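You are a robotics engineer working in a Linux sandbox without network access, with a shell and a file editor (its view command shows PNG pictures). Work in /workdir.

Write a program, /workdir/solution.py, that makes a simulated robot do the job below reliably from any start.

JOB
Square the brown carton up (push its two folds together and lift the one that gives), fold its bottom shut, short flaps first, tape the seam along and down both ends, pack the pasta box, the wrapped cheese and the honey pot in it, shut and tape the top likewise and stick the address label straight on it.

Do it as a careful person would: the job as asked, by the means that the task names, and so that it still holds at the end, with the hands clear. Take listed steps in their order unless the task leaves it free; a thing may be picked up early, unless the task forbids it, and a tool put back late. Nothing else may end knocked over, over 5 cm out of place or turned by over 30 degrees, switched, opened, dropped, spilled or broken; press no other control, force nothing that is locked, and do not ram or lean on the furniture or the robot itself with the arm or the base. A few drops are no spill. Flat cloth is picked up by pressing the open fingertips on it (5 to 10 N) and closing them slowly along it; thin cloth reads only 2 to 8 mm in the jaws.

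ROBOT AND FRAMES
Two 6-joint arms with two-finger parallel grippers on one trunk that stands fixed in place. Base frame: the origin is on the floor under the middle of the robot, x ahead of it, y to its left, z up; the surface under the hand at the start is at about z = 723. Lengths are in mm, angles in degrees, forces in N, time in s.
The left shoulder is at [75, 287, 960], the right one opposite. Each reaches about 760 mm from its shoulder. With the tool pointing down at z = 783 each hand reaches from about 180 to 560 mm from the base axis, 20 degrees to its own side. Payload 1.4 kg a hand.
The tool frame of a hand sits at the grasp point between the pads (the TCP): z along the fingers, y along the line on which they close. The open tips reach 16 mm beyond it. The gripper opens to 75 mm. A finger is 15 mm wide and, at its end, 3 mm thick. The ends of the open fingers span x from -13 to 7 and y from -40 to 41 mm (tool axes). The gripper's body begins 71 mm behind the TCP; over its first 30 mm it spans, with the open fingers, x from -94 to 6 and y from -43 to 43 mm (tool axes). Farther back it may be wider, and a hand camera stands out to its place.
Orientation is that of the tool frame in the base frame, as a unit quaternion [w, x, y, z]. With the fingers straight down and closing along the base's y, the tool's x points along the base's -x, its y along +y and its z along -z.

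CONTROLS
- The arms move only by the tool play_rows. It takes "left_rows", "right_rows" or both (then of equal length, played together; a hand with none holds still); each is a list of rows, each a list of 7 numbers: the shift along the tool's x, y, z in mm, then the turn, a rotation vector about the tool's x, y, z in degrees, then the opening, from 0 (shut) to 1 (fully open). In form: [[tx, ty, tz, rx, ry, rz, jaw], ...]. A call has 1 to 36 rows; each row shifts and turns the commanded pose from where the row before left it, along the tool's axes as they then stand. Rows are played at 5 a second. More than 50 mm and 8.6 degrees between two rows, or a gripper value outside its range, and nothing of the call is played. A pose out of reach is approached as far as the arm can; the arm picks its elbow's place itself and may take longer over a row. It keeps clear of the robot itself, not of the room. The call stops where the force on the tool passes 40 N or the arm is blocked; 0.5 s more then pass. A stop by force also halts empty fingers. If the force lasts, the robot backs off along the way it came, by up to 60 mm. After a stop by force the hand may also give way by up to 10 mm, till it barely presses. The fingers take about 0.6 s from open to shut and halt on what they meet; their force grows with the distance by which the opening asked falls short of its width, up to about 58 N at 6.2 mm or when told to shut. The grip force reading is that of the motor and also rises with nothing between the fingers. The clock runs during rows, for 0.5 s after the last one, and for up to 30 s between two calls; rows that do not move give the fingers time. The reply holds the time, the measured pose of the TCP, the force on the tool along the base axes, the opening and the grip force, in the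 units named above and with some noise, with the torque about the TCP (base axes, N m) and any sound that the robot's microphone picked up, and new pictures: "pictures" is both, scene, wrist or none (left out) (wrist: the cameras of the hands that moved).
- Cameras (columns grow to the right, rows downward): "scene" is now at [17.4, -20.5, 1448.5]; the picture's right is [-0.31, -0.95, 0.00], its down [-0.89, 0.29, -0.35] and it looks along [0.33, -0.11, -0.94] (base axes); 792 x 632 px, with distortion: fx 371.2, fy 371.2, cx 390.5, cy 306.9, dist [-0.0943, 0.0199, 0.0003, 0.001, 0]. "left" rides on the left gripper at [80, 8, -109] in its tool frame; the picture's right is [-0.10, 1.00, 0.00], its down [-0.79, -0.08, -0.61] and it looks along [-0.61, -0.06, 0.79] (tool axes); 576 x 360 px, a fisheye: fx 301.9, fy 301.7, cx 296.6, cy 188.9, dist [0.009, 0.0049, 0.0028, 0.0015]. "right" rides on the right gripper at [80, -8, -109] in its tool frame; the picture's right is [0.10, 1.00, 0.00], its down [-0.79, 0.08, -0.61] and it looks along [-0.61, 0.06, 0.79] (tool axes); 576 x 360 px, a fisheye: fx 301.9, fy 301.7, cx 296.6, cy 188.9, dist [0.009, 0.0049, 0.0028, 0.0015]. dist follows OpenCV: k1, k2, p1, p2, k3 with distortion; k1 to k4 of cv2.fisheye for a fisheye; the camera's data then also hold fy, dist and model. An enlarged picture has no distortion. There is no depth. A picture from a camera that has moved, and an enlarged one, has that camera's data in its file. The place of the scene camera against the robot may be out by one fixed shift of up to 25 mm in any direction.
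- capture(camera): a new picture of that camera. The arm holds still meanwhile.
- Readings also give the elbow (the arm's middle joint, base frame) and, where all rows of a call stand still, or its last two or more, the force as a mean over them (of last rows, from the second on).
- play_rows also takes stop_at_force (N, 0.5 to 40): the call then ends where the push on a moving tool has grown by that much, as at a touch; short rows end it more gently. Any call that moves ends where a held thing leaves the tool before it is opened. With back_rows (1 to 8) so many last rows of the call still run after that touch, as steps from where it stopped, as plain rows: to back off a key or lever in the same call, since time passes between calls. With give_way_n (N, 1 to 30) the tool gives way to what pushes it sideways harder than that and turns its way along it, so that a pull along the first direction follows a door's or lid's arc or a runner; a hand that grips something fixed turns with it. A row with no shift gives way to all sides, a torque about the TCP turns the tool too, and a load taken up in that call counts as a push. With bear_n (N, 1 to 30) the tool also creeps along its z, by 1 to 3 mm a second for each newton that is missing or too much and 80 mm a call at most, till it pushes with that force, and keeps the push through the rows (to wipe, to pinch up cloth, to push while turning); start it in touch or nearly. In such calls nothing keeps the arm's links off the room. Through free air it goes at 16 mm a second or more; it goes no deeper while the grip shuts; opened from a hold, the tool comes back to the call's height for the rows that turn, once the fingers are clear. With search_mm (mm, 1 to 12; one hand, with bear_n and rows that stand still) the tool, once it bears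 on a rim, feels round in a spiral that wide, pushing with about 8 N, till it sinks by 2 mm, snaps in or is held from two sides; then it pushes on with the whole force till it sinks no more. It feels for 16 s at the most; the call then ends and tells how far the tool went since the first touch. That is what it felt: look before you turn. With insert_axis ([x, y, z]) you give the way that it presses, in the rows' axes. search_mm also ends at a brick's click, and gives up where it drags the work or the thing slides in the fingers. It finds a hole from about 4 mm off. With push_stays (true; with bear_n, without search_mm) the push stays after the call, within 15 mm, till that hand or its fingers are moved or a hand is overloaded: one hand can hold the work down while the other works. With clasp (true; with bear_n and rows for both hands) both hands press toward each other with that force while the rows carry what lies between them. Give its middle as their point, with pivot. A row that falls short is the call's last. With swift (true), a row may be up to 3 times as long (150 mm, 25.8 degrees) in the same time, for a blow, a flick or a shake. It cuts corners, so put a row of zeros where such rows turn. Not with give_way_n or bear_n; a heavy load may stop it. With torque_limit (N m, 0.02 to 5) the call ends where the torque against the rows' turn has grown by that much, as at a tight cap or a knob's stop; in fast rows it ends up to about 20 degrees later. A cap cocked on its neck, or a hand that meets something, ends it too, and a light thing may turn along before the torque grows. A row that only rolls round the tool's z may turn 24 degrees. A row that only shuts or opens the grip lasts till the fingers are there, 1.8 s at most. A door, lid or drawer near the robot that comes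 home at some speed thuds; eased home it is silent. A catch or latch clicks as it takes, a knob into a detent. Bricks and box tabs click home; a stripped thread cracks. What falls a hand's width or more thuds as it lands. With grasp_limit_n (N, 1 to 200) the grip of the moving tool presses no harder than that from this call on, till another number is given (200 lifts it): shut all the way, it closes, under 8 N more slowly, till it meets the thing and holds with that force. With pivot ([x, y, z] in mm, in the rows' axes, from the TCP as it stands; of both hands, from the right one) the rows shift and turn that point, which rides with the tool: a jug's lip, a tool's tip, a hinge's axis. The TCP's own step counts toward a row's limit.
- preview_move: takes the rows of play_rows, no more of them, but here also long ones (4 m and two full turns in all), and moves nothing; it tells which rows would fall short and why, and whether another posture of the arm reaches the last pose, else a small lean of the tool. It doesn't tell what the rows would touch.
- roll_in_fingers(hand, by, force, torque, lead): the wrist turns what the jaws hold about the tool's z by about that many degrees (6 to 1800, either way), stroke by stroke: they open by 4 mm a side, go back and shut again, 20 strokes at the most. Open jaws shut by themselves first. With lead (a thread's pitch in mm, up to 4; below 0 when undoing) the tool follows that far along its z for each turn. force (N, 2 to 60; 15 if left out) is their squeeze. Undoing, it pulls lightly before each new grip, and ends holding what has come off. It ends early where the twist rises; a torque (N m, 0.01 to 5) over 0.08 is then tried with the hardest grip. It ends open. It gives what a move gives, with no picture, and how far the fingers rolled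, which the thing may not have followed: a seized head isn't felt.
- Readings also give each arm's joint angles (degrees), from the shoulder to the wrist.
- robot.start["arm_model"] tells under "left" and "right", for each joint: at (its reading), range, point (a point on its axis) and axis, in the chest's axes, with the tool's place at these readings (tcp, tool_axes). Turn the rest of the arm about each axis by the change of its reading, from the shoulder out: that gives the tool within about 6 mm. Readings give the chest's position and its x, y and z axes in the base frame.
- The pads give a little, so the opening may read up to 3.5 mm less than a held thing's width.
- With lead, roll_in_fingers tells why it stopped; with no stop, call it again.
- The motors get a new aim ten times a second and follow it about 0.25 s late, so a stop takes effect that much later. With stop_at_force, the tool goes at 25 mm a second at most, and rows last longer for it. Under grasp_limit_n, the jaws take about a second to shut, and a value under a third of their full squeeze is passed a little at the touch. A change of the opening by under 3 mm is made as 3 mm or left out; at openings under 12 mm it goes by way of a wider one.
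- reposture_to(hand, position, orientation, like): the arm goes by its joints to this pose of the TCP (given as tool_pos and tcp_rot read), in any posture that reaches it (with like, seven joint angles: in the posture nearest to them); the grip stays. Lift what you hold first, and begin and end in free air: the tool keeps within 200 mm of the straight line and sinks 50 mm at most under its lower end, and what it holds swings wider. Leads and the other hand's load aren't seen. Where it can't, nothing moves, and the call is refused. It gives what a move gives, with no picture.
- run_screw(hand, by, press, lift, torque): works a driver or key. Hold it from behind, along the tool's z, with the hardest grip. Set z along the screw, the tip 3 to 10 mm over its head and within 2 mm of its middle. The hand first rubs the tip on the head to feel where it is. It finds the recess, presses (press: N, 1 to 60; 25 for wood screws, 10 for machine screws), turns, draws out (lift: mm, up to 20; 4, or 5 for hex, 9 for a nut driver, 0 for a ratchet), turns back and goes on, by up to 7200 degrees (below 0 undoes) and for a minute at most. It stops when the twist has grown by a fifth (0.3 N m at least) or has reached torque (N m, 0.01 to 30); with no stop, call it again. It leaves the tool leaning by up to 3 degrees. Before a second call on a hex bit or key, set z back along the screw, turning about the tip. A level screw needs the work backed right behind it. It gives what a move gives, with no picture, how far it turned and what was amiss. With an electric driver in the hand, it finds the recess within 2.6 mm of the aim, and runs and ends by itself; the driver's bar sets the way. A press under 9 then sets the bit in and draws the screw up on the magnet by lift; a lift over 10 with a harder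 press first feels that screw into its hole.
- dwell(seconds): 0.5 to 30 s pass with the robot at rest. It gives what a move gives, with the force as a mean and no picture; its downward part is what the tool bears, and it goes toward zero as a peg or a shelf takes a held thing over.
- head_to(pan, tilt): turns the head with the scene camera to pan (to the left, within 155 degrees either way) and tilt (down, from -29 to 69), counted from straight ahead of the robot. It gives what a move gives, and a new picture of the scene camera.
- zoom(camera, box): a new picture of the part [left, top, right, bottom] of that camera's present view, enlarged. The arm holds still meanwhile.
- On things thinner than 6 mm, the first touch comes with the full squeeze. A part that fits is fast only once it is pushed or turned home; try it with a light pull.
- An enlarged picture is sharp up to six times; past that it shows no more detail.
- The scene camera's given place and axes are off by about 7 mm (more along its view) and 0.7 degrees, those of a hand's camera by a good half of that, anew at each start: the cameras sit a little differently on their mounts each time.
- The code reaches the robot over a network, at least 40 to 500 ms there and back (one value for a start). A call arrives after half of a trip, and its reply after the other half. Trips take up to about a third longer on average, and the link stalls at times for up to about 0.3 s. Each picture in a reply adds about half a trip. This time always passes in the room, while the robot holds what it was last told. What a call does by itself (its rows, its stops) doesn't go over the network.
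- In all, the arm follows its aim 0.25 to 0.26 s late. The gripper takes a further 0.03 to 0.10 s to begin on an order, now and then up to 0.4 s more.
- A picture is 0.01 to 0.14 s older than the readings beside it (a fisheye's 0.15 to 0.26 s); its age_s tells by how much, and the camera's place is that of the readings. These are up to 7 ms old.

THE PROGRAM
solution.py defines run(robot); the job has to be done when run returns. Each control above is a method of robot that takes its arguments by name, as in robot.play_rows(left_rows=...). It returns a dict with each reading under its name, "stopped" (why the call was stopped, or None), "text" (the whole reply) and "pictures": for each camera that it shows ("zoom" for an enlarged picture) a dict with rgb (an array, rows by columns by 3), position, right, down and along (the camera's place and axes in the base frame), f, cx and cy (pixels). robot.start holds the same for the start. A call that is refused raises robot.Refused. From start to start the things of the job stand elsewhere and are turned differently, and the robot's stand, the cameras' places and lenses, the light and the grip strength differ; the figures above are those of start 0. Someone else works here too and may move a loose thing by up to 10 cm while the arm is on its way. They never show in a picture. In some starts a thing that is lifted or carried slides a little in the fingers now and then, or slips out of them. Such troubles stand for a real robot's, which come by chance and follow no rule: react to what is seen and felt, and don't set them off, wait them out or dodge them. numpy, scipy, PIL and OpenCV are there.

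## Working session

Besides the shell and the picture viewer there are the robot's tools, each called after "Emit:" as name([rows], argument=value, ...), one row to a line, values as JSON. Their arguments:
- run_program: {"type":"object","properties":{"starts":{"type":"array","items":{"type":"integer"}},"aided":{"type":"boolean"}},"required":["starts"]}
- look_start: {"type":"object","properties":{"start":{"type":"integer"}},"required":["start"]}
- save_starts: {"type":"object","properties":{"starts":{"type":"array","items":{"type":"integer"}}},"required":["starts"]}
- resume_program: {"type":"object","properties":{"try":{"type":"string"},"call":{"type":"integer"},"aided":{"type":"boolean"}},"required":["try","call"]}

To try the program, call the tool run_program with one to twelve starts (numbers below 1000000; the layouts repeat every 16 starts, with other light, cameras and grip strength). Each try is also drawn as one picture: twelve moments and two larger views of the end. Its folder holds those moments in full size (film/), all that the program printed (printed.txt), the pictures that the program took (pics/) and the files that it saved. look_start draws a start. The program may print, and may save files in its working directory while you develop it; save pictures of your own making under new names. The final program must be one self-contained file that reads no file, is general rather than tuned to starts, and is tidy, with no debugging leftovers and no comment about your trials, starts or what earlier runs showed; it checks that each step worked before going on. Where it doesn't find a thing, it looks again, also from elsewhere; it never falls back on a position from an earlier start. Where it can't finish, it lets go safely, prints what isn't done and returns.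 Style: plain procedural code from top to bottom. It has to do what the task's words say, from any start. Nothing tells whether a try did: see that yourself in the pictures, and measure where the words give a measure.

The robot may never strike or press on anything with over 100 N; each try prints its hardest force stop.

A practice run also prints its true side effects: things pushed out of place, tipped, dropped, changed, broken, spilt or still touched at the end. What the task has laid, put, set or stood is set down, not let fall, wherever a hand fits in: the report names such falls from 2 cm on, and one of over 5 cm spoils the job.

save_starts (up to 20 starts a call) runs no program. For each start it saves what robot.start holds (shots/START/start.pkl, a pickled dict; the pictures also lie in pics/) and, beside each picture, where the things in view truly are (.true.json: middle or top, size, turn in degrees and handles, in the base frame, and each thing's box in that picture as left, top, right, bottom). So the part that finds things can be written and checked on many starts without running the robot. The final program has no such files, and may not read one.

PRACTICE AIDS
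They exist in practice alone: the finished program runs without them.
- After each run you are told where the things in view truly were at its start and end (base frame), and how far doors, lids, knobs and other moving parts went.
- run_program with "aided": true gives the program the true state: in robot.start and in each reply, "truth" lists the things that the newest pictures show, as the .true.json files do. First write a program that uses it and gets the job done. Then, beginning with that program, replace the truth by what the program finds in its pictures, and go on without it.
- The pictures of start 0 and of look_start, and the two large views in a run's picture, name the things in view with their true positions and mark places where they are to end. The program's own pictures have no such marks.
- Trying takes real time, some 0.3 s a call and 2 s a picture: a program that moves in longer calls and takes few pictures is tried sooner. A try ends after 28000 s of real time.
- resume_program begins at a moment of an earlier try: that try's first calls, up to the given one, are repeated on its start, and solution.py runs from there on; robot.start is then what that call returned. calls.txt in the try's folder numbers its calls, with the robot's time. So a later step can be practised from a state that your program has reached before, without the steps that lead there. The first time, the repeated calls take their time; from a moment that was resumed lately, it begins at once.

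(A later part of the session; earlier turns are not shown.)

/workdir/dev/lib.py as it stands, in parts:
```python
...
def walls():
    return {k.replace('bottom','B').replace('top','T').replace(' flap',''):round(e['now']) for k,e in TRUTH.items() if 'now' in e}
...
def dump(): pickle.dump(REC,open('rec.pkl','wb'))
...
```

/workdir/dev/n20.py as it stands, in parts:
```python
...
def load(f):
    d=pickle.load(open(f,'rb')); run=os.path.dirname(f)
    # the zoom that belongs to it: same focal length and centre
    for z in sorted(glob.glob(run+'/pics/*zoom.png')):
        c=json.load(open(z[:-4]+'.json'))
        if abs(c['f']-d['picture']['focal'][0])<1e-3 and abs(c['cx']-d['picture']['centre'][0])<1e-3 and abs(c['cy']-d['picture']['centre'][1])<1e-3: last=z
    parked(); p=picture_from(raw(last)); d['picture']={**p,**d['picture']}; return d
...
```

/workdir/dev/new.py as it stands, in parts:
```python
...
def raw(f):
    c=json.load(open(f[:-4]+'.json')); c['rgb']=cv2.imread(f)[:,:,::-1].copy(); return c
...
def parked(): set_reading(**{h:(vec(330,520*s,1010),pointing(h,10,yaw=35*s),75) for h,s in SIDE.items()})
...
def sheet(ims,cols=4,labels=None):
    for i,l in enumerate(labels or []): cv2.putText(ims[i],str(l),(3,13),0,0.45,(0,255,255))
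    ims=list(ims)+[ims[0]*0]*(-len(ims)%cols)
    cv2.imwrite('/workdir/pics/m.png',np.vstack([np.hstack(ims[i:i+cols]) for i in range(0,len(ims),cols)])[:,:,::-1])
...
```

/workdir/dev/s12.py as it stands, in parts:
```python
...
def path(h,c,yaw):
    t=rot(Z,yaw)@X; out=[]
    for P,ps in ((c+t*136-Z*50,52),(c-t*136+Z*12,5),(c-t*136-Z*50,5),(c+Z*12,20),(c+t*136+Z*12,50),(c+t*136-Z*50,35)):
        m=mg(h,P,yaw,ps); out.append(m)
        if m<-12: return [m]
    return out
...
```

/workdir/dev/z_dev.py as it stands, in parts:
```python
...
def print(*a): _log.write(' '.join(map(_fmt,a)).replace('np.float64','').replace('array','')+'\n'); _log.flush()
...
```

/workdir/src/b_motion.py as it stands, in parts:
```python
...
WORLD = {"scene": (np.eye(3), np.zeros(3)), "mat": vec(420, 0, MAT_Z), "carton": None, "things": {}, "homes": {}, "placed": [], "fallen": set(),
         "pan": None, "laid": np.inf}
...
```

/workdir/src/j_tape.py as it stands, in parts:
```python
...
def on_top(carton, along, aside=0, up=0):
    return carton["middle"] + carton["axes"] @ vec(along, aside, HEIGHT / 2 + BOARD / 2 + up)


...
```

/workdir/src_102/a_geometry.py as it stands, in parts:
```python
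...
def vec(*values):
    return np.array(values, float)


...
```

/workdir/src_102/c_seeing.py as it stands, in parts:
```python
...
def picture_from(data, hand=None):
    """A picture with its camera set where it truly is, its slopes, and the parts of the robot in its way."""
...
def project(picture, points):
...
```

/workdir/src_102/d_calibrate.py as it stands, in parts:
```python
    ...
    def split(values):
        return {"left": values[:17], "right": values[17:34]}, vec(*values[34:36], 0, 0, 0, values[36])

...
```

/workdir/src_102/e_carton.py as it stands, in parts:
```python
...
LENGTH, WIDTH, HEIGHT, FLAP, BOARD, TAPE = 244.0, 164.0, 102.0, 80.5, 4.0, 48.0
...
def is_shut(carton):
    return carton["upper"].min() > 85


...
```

View /workdir/pics/m.png

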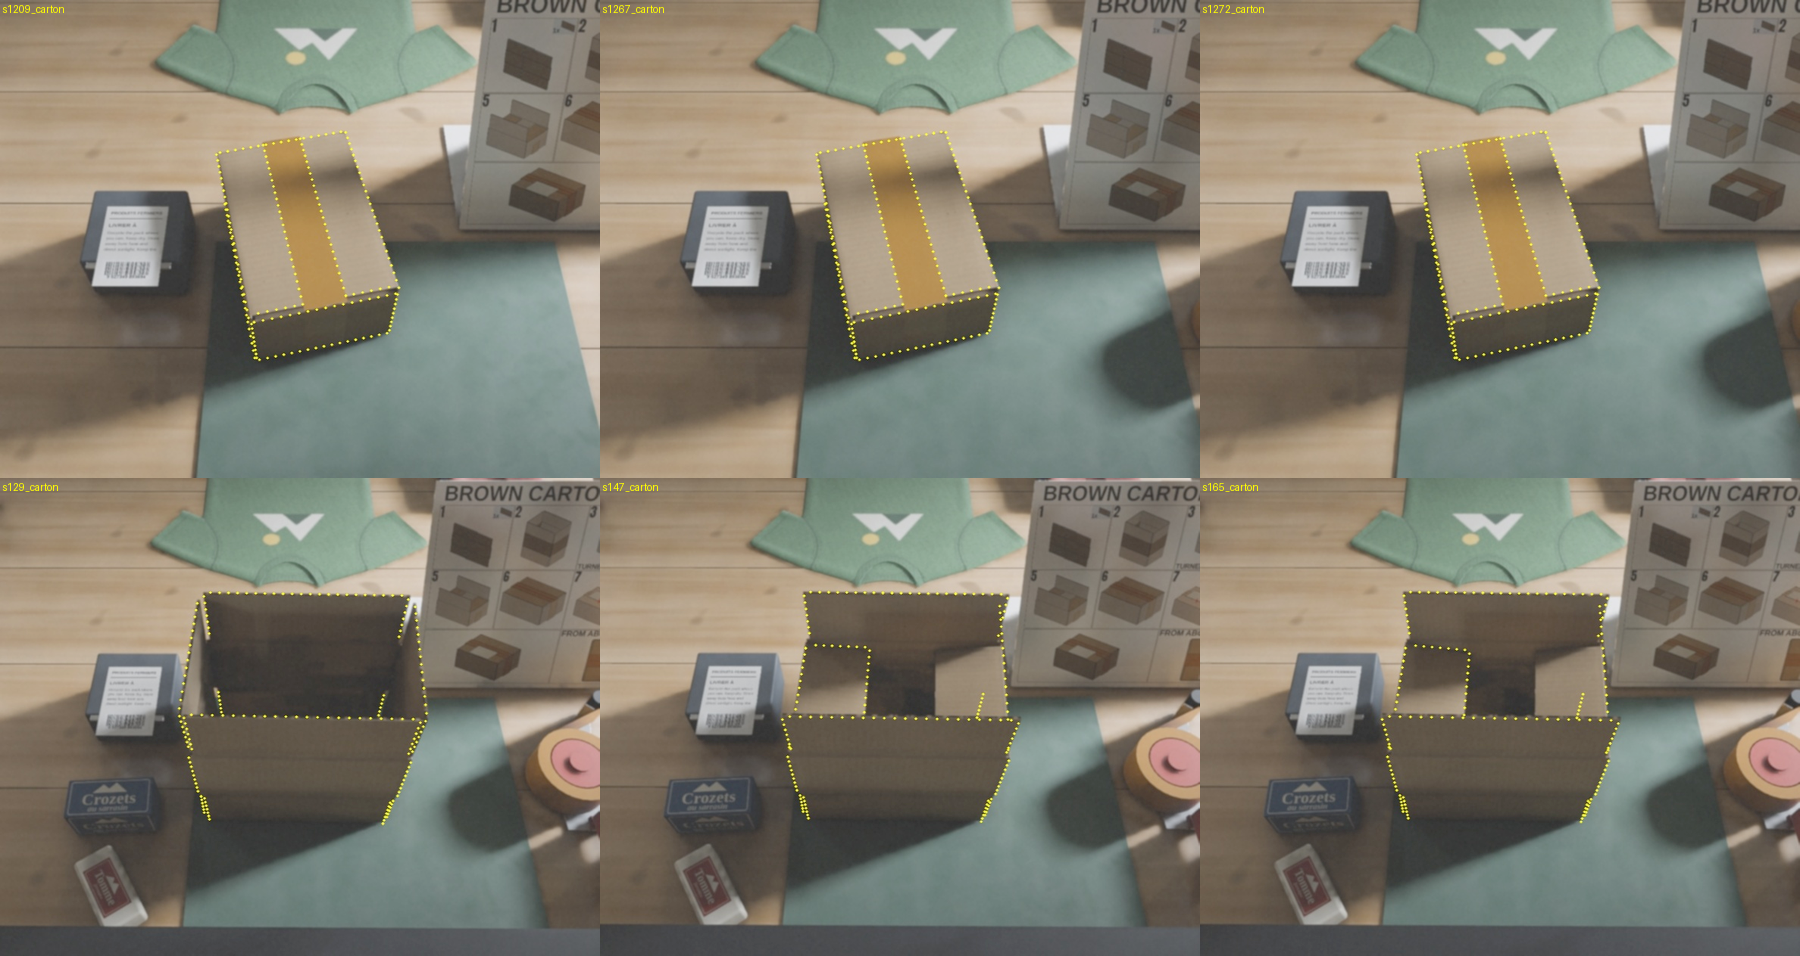

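```bash
cd /workdir && for d in runs/10[24]_start*; do grep -E "^  tape " $d/log.txt | awk -v d=$(basename $d) '{printf "%-13s", d; for(i=2;i<=NF;i++){ if(i==14) printf " |"; if (i<4||i>11) printf " %3s",$i}; print ""}' | uniq | head -7; done | grep -v -E "start27|start38" | cut -c1-110
```

```text
102_start12    47  47  44  44 |  43  40  39  38  40  41  39   0  -0  -1  -2  -1
102_start12    -6  -5 -11   3 |  -1   1   1  -0   1  -1   1   4  15  14  11  13
102_start12    -7  -4 -12   2 |  -1  -0   2   0  -1  -1   0   6  15  14  10  12
102_start12    -6  -4 -13   4 |  -0  -1   0  -0  -1   1   1   5  13  14   9  12
102_start13    48  52  53  51 |  55  54  56  54  56  54  53   1  -1  -2  -1   0
102_start14    39  42  48  44 |  70  67  67  65  65  64  64  47  -0  -0  -1  -1
102_start14    42  35  45  45 |  57  45  27  19  15  16  14  10   9   8   7   8
102_start15    34  35  33  33 |  68  66  66  68  67  68  64  -1  -1  -2  -1  -2
102_start15    33  32  33  33 |  53  40  22  13  13  13  12  11  10   9   6  -2
102_start17    36  36  30  34 |  90  84  81  71  70  69  62   5   1   2   2   1
102_start17    39  42  34  34 |  66  54  39  30  29  31  25  25  21  13  -2   7
102_start2     71  69  35  34 |  26  27  25  24  23  25  26  -1  -1  -1  -1  -2
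102_start2     70  71  35  36 |  20  17  11  13  12  10   9   9   9   8   6   3
102_start23    41  40  47  44 |  56  55  50  57  53  57  54  -1   1  -1  -1  -2
102_start23    42  42  45  45 |  44  37  24  20  19  18  16  12  10   9   6   3
102_start3     50  51  69  69 |  29  29  25  23  24  22  23  -5  -3  -2  -4  -2
102_start3     37  42  67  69 |  19  16  15  17  17  16  20  14   9   9   9   9
102_start5     39  38  39  37 |  -2  -1  -0  -0  -1  -1  -2  -1  -1  -2  -1  -4
102_start5     39  38  38  38 |  62  60  61  60  60  60  57  -0  -1  -1  -2  -3
102_start5     37  37  41  40 |  49  39  23  14  13  11   9   8   7   7   7   5
102_start9     40  37  37  36 |  39  38  38  37  36  37  33  -1   0  -1  -2  -3
102_start9     19  30  36  35 |  29  22  15  14  14  12  12  11   8   6   3  -1
104_start32    67  66  71  70 |  23  21  21  22  23  23  21  -2  -1  -1  -4  -1
104_start32    77  75  75  73 |  10   9   8   7   3   6   5   5   5   4   5   6
104_start32    77  76  74  74 |  12  11   7   7   5   6   6   5   6   6   4   9
104_start32    76  75  75  73 |  13  11   8   5   5   6   7   5   4   5   5   9
104_start32    77  76  74  75 |  12  10   8   6   6   6   5   6   5   6   5   9
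104_start34    28  31  29  29 |  21  19  20  18  19  19  14  -2  -2  -0  -1  -1
104_start34    28  31  65  43 |  15  14  12  11  11  11  10   9   5   5   3   9
104_start36    45  47  35  36 |  50  48  49  52  52  52  50  -0  -0  -0  -1  -2
104_start36    40  41  37  36 |  44  36  28  26  25  20  17  16  15  11   7   6
104_start39    52  52  52  53 |  41  37  37  38  38  38  37  -0  -1  -2  -1  -4
104_start39    47  47  55  55 |  32  26  16  11  13  11  13  14  10  11  10  11
104_start40    48  49  48  47 |  25  22  22  24  23  23  21  -4  -6  -5  -4  -5
104_start40    46  44  50  49 |  24  24  18  19  21  18  19  14   8   4   4   6
104_start42    47  47  48  46 |  41  40  39  35  38  39  38  -3  -3  -2  -1  -5
104_start42    47  47  45  46 |  32  29  24  24  22  21  20  16  16   9   8   7
104_start43    73  72  67  66 |  26  25  25  23  26  24  23  -1  -2  -2  -2   0
104_start43    73  71  71  69 |  19  15   8   7   6   5   5   4   2   0  -0   6
104_start43    72  70  71  70 |  19  13   8   7   8   6   7   3   3   0   2   6
104_start44    53  54  50  49 |  30  28  27  27  28  29  27  -2  -1  -1  -0  -3
104_start44    51  52  48  50 |  22  22  22  23  23  24  23   3  21  17   9   0
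104_start45    45  43  41  43 |  43  41  44  43  43  42  40   0   0  -0  -1  -3
104_start45    42  41  42  42 |  28  30  25  26  24  22  21  18  19  12   7   1
104_start47    43  45  45  45 |  52  51  51  51  51  52  27  -1  -1  -1  -1  -1
104_start47    48  43  44  45 |  41  35  23  19  19  18  15  11  12   7   7  11
104_start49    39  42  37  36 |  22  22  19  21  22  23  26   1  -3   0   1  -0
104_start49    36  38  31  67 |   8  13  11  11  12  11   9  15  15  16  13   9
```

```bash
cd /workdir && cat dev/new.py; grep -n "def save" -A12 dev/z_dev.py; grep -n "def stash" -A6 dev/z_dev.py; cat src/m_top.py src/k_flip.py
```

```text
"offline: loads the new sources"
import glob,json,pickle,sys,time,os
for _f in sorted(glob.glob('/workdir/src/[a-y]_*.py')): exec(compile(open(_f).read(),_f,'exec'))
np.set_printoptions(precision=1,suppress=True,linewidth=220)
def raw(f):
    c=json.load(open(f[:-4]+'.json')); c['rgb']=cv2.imread(f)[:,:,::-1].copy(); return c
def blank():
    for h in SIDE: ARM[h].update(errors=np.zeros(17),trim=np.zeros(6),load=None)
    WORLD['scene']=(np.eye(3),np.zeros(3))
def set_reading(**poses):
    r=LINK['reading']=LINK['reading'] or {}
    for h,(p,R,g) in poses.items():
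        x,y,z,w=Rotation.from_matrix(R).as_quat(); r.update({h+'_tool_pos':list(p),h+'_tcp_rot':[w,x,y,z],h+'_finger_gap':g})
def parked(): set_reading(**{h:(vec(330,520*s,1010),pointing(h,10,yaw=35*s),75) for h,s in SIDE.items()})
def rgb_of(pic): return (255*(np.clip(np.exp(pic['light'])-12,0,255)/255)**0.7).astype(np.uint8)
def overlay(pic,pts,solids=(),size=400,pad=30,mark=True):
    seen=in_view(pic,pts,solids); uv=project(pic,pts); ok=uv[seen] if seen.sum()>3 else uv; lo,hi=ok.min(0)-pad,ok.max(0)+pad; c=(lo+hi)/2; s=size/(hi-lo).max()
    im=cv2.warpAffine(rgb_of(pic),np.array([[s,0,size/2-s*c[0]],[0,s,size/2-s*c[1]]]),(size,size),flags=cv2.INTER_AREA)
    for u,v in (uv[seen]-c)*s+size/2:
        if mark: cv2.circle(im,(int(u*8),int(v*8)),8,(255,255,0),-1,cv2.LINE_AA,3)
    return im
def sheet(ims,cols=4,labels=None):
    for i,l in enumerate(labels or []): cv2.putText(ims[i],str(l),(3,13),0,0.45,(0,255,255))
    ims=list(ims)+[ims[0]*0]*(-len(ims)%cols)
    cv2.imwrite('/workdir/pics/m.png',np.vstack([np.hstack(ims[i:i+cols]) for i in range(0,len(ims),cols)])[:,:,::-1])
MATS={0:(360,-115),1:(410,-65),2:(510,35),3:(510,85),4:(410,-65),5:(410,-15),6:(410,-15),7:(410,-15),8:(510,35),9:(510,85),10:(460,-15),11:(410,85),12:(510,-15),13:(460,-15),14:(410,-15),15:(410,35)}
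def layout(st): return pickle.load(open(f'/workdir/runs/06{4+st//8}_start{st}/D.pkl','rb'))['truth']
def true_flat(TR):
    g=lambda k:vec(*TR[k]['pivot']); yaw=heading(g('back top flap')+g('back bottom flap')-g('left top flap')-g('left bottom flap'))+90; v=turn(Z*yaw)@Y
    C=((g('back top flap')+g('back bottom flap'))/2+vec(*TR['back wall']['centre']))/2+v*80; D=((g('left top flap')+g('left bottom flap'))/2+vec(*TR['left wall']['centre']))/2-v*120
    return vec(*((C+D)/2)[:2],MAT_Z),yaw
blank()
NAMES={'pasta box':'pasta box','wrapped cheese':'wrapped cheese','honey pot':'honey pot','tape gun':'red tape gun','label':'address label'}
def true_things(TR):
    o={}
    for n,t in NAMES.items():
        e=TR[t]; P=vec(*(e['handles'][0] if 'gun' in n else e['centre'])[:2],720); yaw=e['yaw']+(90 if n=='label' else 0); A=turn(Z*yaw)
        o[n]=dict(place=P,axes=A,yaw=yaw,solids=placed(n,P,A)[2],share=0.8,colour=0.8,count=99)
    return o
33:def save(name,pic,pts=None,solids=()):
34-    im=(255*(np.clip(np.exp(pic['light'])-12,0,255)/255)**0.8).astype(np.uint8)[:,:,::-1].copy()
35-    if pts is not None:
36-        for u,v in project(pic,pts[in_view(pic,pts,solids)]): cv2.circle(im,(int(u*8),int(v*8)),9,(0,255,255),-1,cv2.LINE_AA,3)
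37-    cv2.imwrite('s%03d_%s.jpg'%(NCALL[0],name.replace(' ','')),im)
38-def shot(name,place=None,half=260):
39-    save(name,scene_picture(place if place is not None else WORLD['carton']['middle'] if WORLD['carton'] else WORLD['mat'],half))
40-def stash(name,**d):
41-    if 'picture' in d: d['picture']={k:v for k,v in d['picture'].items() if k not in('light','slopes')}
42-    pickle.dump(dict(d,truth=dict(TRUTH),call=NCALL[0]),open('d%03d_%s.pkl'%(NCALL[0],name.replace(' ','')),'wb'))
43-def mark(name):
44-    call('dwell',seconds=0.5)
45-    W={k:({a:b for a,b in v.items() if a not in('light','slopes')} if k=='view' else v) for k,v in WORLD.items()}
40:def stash(name,**d):
41-    if 'picture' in d: d['picture']={k:v for k,v in d['picture'].items() if k not in('light','slopes')}
42-    pickle.dump(dict(d,truth=dict(TRUTH),call=NCALL[0]),open('d%03d_%s.pkl'%(NCALL[0],name.replace(' ','')),'wb'))
43-def mark(name):
44-    call('dwell',seconds=0.5)
45-    W={k:({a:b for a,b in v.items() if a not in('light','slopes')} if k=='view' else v) for k,v in WORLD.items()}
46-    pickle.dump(dict(ARM=ARM,WORLD=W,heard=LINK['heard'],T=TRUTH,n=NCALL[0],name=name,clock=LINK['reading']['clock']),open(f'mark_{name}.pkl','wb'))
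# ---------------------------------------------------------------- shutting the top

def fold_near_flap():
    """The near flap has room in front of the goods to be folded far in, so that it stays down."""
    def finger(hand, side, angle):
        radius = np.interp(angle, (-20, 25, 60, 120, 150), (64, 58, 60, 58, 54))
        axes = pointing(hand, np.interp(angle, (110, 155), (14, 8)), 8, 0, yaw_of(WORLD["carton"]))
        return flap_way(WORLD["carton"], side, angle, radius, axes, np.interp(angle, (-10, 40), (0, 4)))

    for _ in range(3):
        before = WORLD["carton"]["upper"]
        crease({"right": NEAR}, finger, 158, 22)
        if look_at_carton({**WORLD["carton"], "upper": vec(before[FAR], 90, *before[2:])}, flaps=(5, 35, 6, 6))["upper"][NEAR] > 82:
            return
    raise Trouble("the near flap does not stay down")


def top_finger(hand, side, angle):
    if side != FAR:
        return long_finger(hand, side, angle)
    axes = pointing(hand, np.interp(angle, (-10, 90), (42, 18)), np.interp(angle, (20, 80), (22, 10)), 0, yaw_of(WORLD["carton"]))
    return flap_way(WORLD["carton"], side, angle, np.interp(angle, (-20, 40), (70, 58)), axes, np.interp(angle, (-10, 40), (0, 4)), -33)


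def fold_top():
    """The goods keep the far flap from being folded far in, so one hand holds it down till a long flap lies on it."""
    if WORLD["carton"]["upper"][NEAR] < 82:
        fold_near_flap()
    for _ in range(3):
        if reach_flaps({"right": FAR, "left": LEFT}, top_finger):
            fold_flaps({"right": FAR}, top_finger, 96)
            wait(8)
            fold_flaps({"left": LEFT}, top_finger, 90)
            move({"right": [aim("right", 25 * Z, push=0 * Z), shifted(top_finger("right", FAR, 30), 60 * Z - 50 * X, push=0 * Z)]}, mm=15)
            if reach_flaps({"right": RIGHT}, top_finger):
                fold_flaps({"right": RIGHT}, top_finger, 90)
                wait(18)
                leave_flaps({"right": RIGHT}, top_finger)
            leave_flaps({"left": LEFT}, top_finger)
        if look_at_carton({**WORLD["carton"], "upper": vec(88, 92, 52, 52)}, flaps=(8, 3, 22, 22))["upper"][2:].min() > 42:
            return
    raise Trouble("the top flaps do not fold")
# ---------------------------------------------------------------- turning the carton over

def fork_ways(grip, yaw, pitch, squeeze=0, out=0):
    """Both open hands on the carton's long walls, each with the tip of its outer finger; grip lies between these tips."""
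    ways = {}
    for hand, s in SIDE.items():
        outward, axes = s * turn(Z * yaw) @ Y, turn(Z * yaw) @ turn(-Y * pitch) @ pointing(hand, 0, 30)
        ways[hand] = way(grip + outward * ((WIDTH + BOARD) / 2 + out), axes, JAW_SPAN, vec(0, s * JAW_SPAN / 2, 16), -squeeze * outward)
    return ways


def move_forks(*steps, **options):
    move({hand: [fork_ways(*step)[hand] for step in steps] for hand in SIDE}, **options)


def stand_on_end(carton):
    """Lifts the carton by its near end, so that it swings down between the fingertips, and sets it on its far end."""
    yaw, seam = yaw_of(carton), carton["axes"][:, 0]
    grip = carton["middle"] - 95 * seam
    end = moved(carton, vec(510, np.clip(grip[1], -20, 40)), turn(Y * 90) @ turn(-Z * yaw))
    down = end["middle"] + 95 * Z
    for hand, point in fork_ways(grip - 30 * seam + 95 * Z, yaw, 45, 0, 45).items():
        travel(hand, point, rest=0)
    if has_moved(carton):
        return end
    move_forks((grip - 15 * seam + 30 * Z, yaw, 58, 0, 26), (grip, yaw, 62, 0, 22), (grip, yaw, 62, 0, 8), mm=14, rest=0.6)
    settle(*SIDE, within=2)
    move_forks((grip, yaw, 62, 12), mm=6, rest=0.4)
    #D tell('fork', off('left'), off('right'))
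    arc = [down + vec(reach - 131, 0, np.sqrt(255 ** 2 - reach ** 2) - 219) for reach in (15, 50, 80, 105, 131)]
    move_forks((arc[0] + 18 * Z, yaw, 45, 12), (arc[0] + 18 * Z, 0, 12, 12), mm=10, deg=3, rest=0.6)
    #D tell('air', off('left'), off('right'))
    move_forks(*[(place, 0, 15, 12) for place in arc], mm=7, rest=0.4)
    #D tell('down', off('left'), off('right'))
    move_forks((down, 0, 15), (down, 0, 15, 0, 20), mm=6)
    move_forks((down + vec(-15, 0, 55), 0, 23, 0, 25), (down + vec(-80, 0, 75), 0, 25, 0, 110))
    return end


def set_upright(place, yaw, leeway=1.0):
    """Brings the carton, however it lies, to stand at a place with its open end up and its seam at a heading."""
    for _ in range(8):
        carton = WORLD["carton"]
        if is_lying(carton):
            stand_on_far_end(place, yaw)
        elif is_shut(carton):
            look_at_carton(stand_on_end(carton), flaps=1, or_else=[carton], anyhow=True)
        elif norm((carton["middle"] - place)[:2]) > 12 * leeway or abs(yaw_of(carton) - yaw) > 3.5 * leeway:
            swing_round(place, yaw)
            leeway *= 1.25
        else:
            return
    raise Trouble("the carton does not get to its place")


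def taping_spot():
    """The place and heading at which the carton is shut: there the arm can hold the tape gun nearly upright at its far end."""
    x, y, _ = WORLD["mat"]
    place = vec(np.clip(x - 88, 406, 422), np.clip(y + 45, -25, 30), 0)
    return place, 13.5 + place[1] / 12


def stand_up():
    """Stands the carton up, bottom uppermost, with a short flap toward each hand."""
    x, y, _ = WORLD["mat"]
    set_upright(vec(np.clip(x - 50, 420, 440), np.clip(0, y - 80, y + 80), 0), 90, 3.5)


def turn_over():
    """Turns the carton from its open flaps onto its taped bottom, by way of its far end."""
    set_upright(*taping_spot())
```

```bash
cd /workdir && cat > dev/n56.py <<'E'
exec(open('/workdir/dev/n20.py').read().split("if __name__")[0])
out=[]
for run in sorted(glob.glob('/workdir/runs/10[24]_start*')):
    zs=sorted(glob.glob(run+'/pics/*zoom.png')); cs=[json.load(open(z[:-4]+'.json')) for z in zs]
    ds=sorted(glob.glob(run+'/d*_carton.pkl'),key=lambda f:int(os.path.basename(f)[1:-11]))
    M=pickle.load(open(run+'/mark_survey.pkl','rb')) if os.path.exists(run+'/mark_survey.pkl') else None
    used=-1; n=0
    for f in ds:
        d=pickle.load(open(f,'rb')); p=d['picture']
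        ks=[k for k,c in enumerate(cs) if k>used and abs(c['f']-p['focal'][0])<1e-3 and abs(c['cx']-p['centre'][0])<1e-3 and abs(c['cy']-p['centre'][1])<1e-3]
        if not ks: continue
        used=ks[0]
        if not glob.glob(run+'/s%03d_tape.jpg'%(d['call']+1)): continue
        n+=1
        if n>4: break
        WORLD['scene']=M['WORLD']['scene']; parked(); pic=picture_from(raw(zs[used+1])); c=d['found']
        ys=np.arange(-70,71,1.); dep=np.arange(-6,101,1.)
        P=np.array([[on_top(c,-(LENGTH+BOARD)/2,y,-z) for y in ys] for z in dep])
        im=cv2.remap(pic['light'],project(pic,P).astype(np.float32),None,cv2.INTER_LINEAR)
        out.append((os.path.basename(run)+' %d'%d['call'],bool(c['lower'][0]),im))
pickle.dump(out,open('/workdir/dev/walls.pkl','wb')); print(len(out))
ims=[];L=[]
for n,top,im in out:
    m=im-im[15:60].mean((0,1)); ims.append(cv2.resize(np.clip(128+m*330,0,255).astype(np.uint8),None,fx=1.5,fy=1.5)); L.append(n)
sheet(ims,9,L)
E
python3 dev/n56.py
```

```text
51
```

View /workdir/pics/m.png

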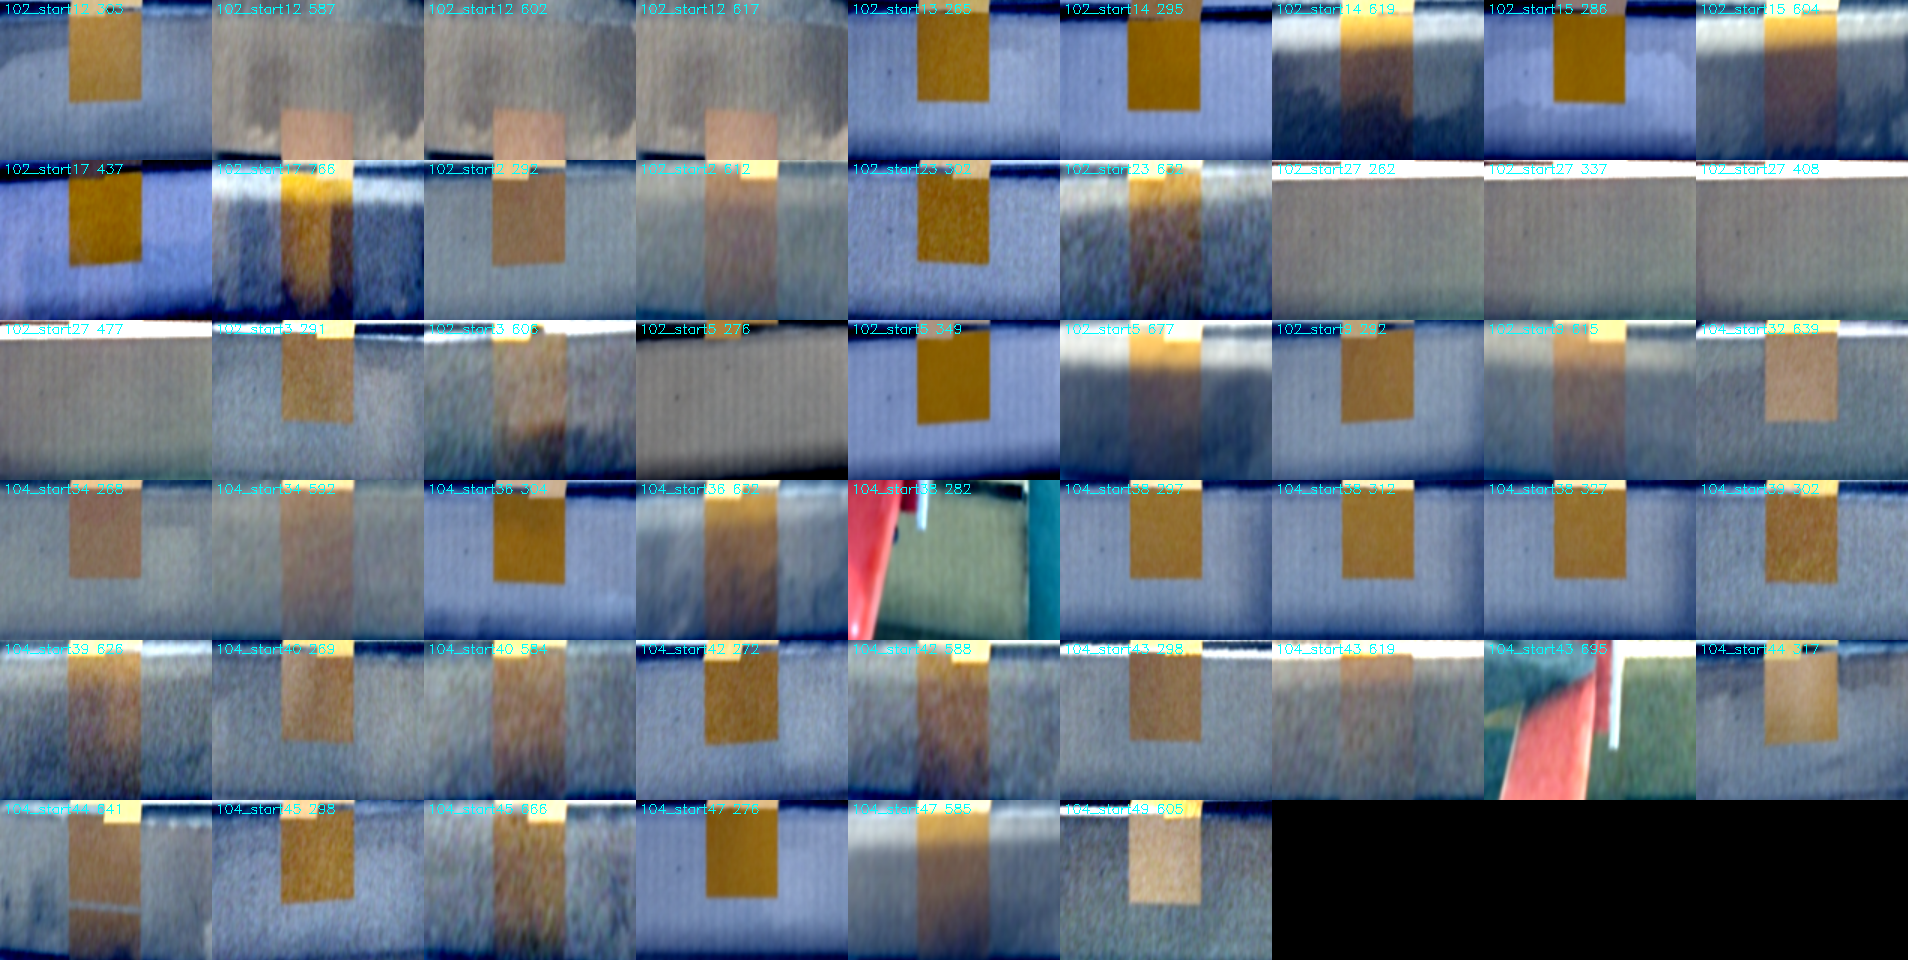

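```bash
cd /workdir && sed -i 's/        if n>4: break/        if n>7: break/; s/if not glob.glob(run+.\/s%03d_tape.jpg.%(d\[.call.\]+1)): continue/if not (glob.glob(run+"\/s%03d_tape.jpg"%(d["call"]+1)) or glob.glob(run+"\/s%03d_tape.jpg"%(d["call"]+6))): continue/' dev/n56.py && ls runs/104_start32/*tape.jpg runs/104_start32/d1[0-9][0-9][0-9]* runs/104_start43/*tape.jpg; cat > dev/n57.py <<'E'
exec(open('/workdir/dev/n20.py').read().split("if __name__")[0])
out=pickle.load(open('/workdir/dev/walls.pkl','rb'))
# add the faint ones from their jpgs' carton pictures
ys=np.arange(-70,71,1.); dep=np.arange(-6,101,1.)
for f in glob.glob('/workdir/runs/104_start32/d1???_carton.pkl')+glob.glob('/workdir/runs/104_start43/d6[19]?_carton.pkl'):
    d=load(f); c=d['found']; P=np.array([[on_top(c,-(LENGTH+BOARD)/2,y,-z) for y in ys] for z in dep])
    if is_shut(c): out.append((f[14:-11],True,cv2.remap(d['picture']['light'],project(d['picture'],P).astype(np.float32),None,cv2.INTER_LINEAR)))
for n,top,im in out:
    s=''
    for col in (vec(1,0,-1),vec(2,-1,-1)*2/3):
        a=im@col; v=a[:,np.abs(ys)<=19].mean(1)-a[:,(np.abs(ys)>=29)&(np.abs(ys)<=48)].mean(1)
        s+=' | '+' '.join('%3.0f'%(100*v[(dep>=z-5)&(dep<z+5)].mean()) for z in (10,20,30,40,50,80))
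    if top or '27' in n or '5 276' in n: print('%-20s'%n,s)
print('bare below bottom tails',np.round(100*np.array([[f([( (im@vec(1,0,-1))[(dep>=z-5)&(dep<z+5)][:,np.abs(ys)<=19].mean()-(im@vec(1,0,-1))[(dep>=z-5)&(dep<z+5)][:,(np.abs(ys)>=29)&(np.abs(ys)<=48)].mean()) for n,top,im in out if not top and '38 282' not in n]) for z in (75,85)] for f in (np.min,np.max)]),1))
E
python3 dev/n57.py
```

```text
runs/104_start32/d1041_carton.pkl
runs/104_start32/d1056_carton.pkl
runs/104_start32/d1113_carton.pkl
runs/104_start32/d1132_carton.pkl
runs/104_start32/d1193_carton.pkl
runs/104_start32/d1209_carton.pkl
runs/104_start32/d1267_carton.pkl
runs/104_start32/d1272_carton.pkl
runs/104_start32/d1311_carton.pkl
runs/104_start32/s1042_tape.jpg
runs/104_start32/s1114_tape.jpg
runs/104_start32/s1194_tape.jpg
runs/104_start32/s1273_tape.jpg
runs/104_start32/s640_tape.jpg
runs/104_start43/s299_tape.jpg
runs/104_start43/s620_tape.jpg
runs/104_start43/s696_tape.jpg
102_start12 303       |  49  44  43  43  43  -0 |  45  41  40  39  39  -0
102_start12 587       |   2   2   2   2   2  14 |   2   1   2   1   1  15
102_start12 602       |   2   2   2   2   2  14 |   2   2   2   2   1  16
102_start12 617       |   1   2   2   1   2  14 |   1   1   1   1   2  16
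102_start13 265       |  58  56  56  57  56  -1 |  52  49  49  50  50  -1
102_start14 295       |  66  68  66  65  64  -0 |  59  59  58  56  56  -0
102_start14 619       |  57  42  22  16  15   8 |  51  39  22  17  17   9
102_start15 286       |  70  66  67  68  68  -1 |  60  57  58  59  58  -1
102_start15 604       |  53  37  18  14  14  10 |  48  35  20  16  15  12
102_start17 437       |  87  88  81  79  76   3 |  72  72  67  66  64   4
102_start17 766       |  65  55  42  39  37  23 |  56  50  39  37  36  23
102_start2 292        |  30  26  25  25  26  -1 |  30  26  25  25  26  -1
102_start2 612        |  25  16  13  10   9  10 |  25  17  15  12  11  11
102_start23 302       |  57  55  54  54  55  -1 |  51  49  48  48  48  -0
102_start23 632       |  45  34  21  18  17  12 |  42  32  21  18  18  12
102_start27 262       |   2   0  -0   0  -0  -0 |   3   0  -0   0  -0  -1
102_start27 337       |   2   0  -0   0   0  -0 |   3   1  -0   0   0  -0
102_start27 408       |   2   0   0   1   0   0 |   3   1   0   0   0  -0
102_start27 477       |   2   0   1   1  -0   0 |   3   1   1   1  -0  -0
102_start3 291        |  36  29  27  28  27  -2 |  35  28  26  26  26  -2
102_start3 606        |  28  17  15  14  14  10 |  26  17  14  14  14  11
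102_start5 276        |   4  -0  -0  -0  -0  -1 |   3  -0  -0  -0  -0  -1
102_start5 349        |  63  62  61  61  61  -1 |  55  54  53  53  53  -1
102_start5 677        |  47  36  19  13  12   7 |  43  34  19  14  13   8
102_start9 292        |  41  38  37  37  38  -0 |  38  36  35  35  36  -0
102_start9 615        |  32  21  15  13  13   6 |  32  22  16  14  14   8
104_start32 639       |  24  22  23  23  24  -1 |  25  23  23  23  24  -1
104_start34 268       |  22  21  20  20  19  -1 |  23  22  21  21  20  -1
104_start34 592       |  18  14  13  12  10   7 |  19  15  13  13  12   8
104_start36 304       |  52  49  51  53  53  -0 |  47  44  46  47  47  -0
104_start36 632       |  44  35  26  23  21  15 |  42  34  26  24  21  16
104_start38 282       | -15 -10  -5  -4  -3   2 | -25 -15 -10  -8  -5   1
104_start38 297       |  46  43  43  42  42  -1 |  42  39  39  39  39  -1
104_start38 312       |  46  44  43  42  42  -1 |  42  40  39  39  39  -1
104_start38 327       |  46  44  43  42  42  -1 |  42  40  39  39  39  -1
104_start39 302       |  43  38  38  38  39  -1 |  41  37  36  36  36  -1
104_start39 626       |  35  24  17  16  16  12 |  34  25  18  17  17  13
104_start40 269       |  30  25  24  24  24  -3 |  30  24  24  24  24  -3
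104_start40 584       |  28  22  21  21  19  11 |  28  23  21  22  20  12
104_start42 272       |  46  40  39  39  40  -2 |  43  38  37  37  37  -2
104_start42 588       |  40  27  22  21  20  12 |  38  27  23  22  21  14
104_start43 298       |  27  26  26  26  27  -1 |  27  26  25  26  26  -1
104_start43 619       |  17  12   7   6   6   3 |  18  14   8   7   6   3
104_start43 695       |   2  14  32  30  19   5 |   7  22  43  40  27   5
104_start44 317       |  34  28  28  30  31  -2 |  32  26  27  28  29  -2
104_start44 641       |  31  22  24  25  25  19 |  29  22  24  24  25  20
104_start45 298       |  46  43  43  43  44  -1 |  42  40  40  40  40  -1
104_start45 666       |  36  28  25  23  24  17 |  34  26  24  22  23  17
104_start47 276       |  55  53  53  53  53  -1 |  49  47  47  47  47  -1
104_start47 585       |  42  32  22  20  18  10 |  39  30  22  20  18  12
104_start49 605       |  27  22  23  24  25  -0 |  26  22  22  23  24  -0
104_start32/d1193     |  12   5   1   2   2   4 |  11   5   1   1   2   5
104_start32/d1132     |  12   5   1   2   2   4 |  11   5   1   1   2   5
104_start32/d1209     |  12   5   1   2   2   4 |  12   5   1   1   2   5
104_start32/d1113     |  12   5   1   2   2   4 |  11   5   1   1   2   5
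104_start32/d1056     |  12   5   1   2   2   4 |  11   5   1   1   1   5
104_start32/d1272     |  13   5   1   2   2   4 |  12   5   1   1   2   5
104_start32/d1311     |  12   5   1   2   2   4 |  11   5   1   1   1   4
104_start32/d1267     |  12   5   1   2   2   4 |  11   5   1   1   2   5
104_start32/d1041     |  11   4   0   1   2   4 |  10   4   0   0   1   4
104_start43/d695      |  17  12   7   6   5   1 |  18  13   8   7   6   2
104_start43/d619      |  17  12   7   6   5   1 |  18  13   8   7   6   2Traceback (most recent call last):
  File "/workdir/dev/n57.py", line 14, in <module>
    print('bare below bottom tails',np.round(100*np.array([[f([( (im@vec(1,0,-1))[(dep>=z-5)&(dep<z+5)][:,np.abs(ys)<=19].mean()-(im@vec(1,0,-1))[(dep>=z-5)&(dep<z+5)][:,(np.abs(ys)>=29)&(np.abs(ys)<=48)].mean()) for n,top,im in out if not top and '38 282' not in n]) for z in (75,85)] for f in (np.min,np.max)]),1))
                                                            ~^^^^^^^^^^^^^^^^^^^^^^^^^^^^^^^^^^^^^^^^^^^^^^^^^^^^^^^^^^^^^^^^^^^^^^^^^^^^^^^^^^^^^^^^^^^^^^^^^^^^^^^^^^^^^^^^^^^^^^^^^^^^^^^^^^^^^^^^^^^^^^^^^^^^^^^^^^^^^^^^^^^^^^^^^^^^^^^^^^^^^^^^^^^^^^^^^^^^^^^^^^^^^^
    return _wrapreduction(a, np.minimum, 'min', axis, None, out,
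                          keepdims=keepdims, initial=initial, where=where)
    return ufunc.reduce(obj, axis, dtype, out, **passkwargs)
           ~~~~~~~~~~~~^^^^^^^^^^^^^^^^^^^^^^^^^^^^^^^^^^^^^
ValueError: zero-size array to reduction operation minimum which has no identity
```

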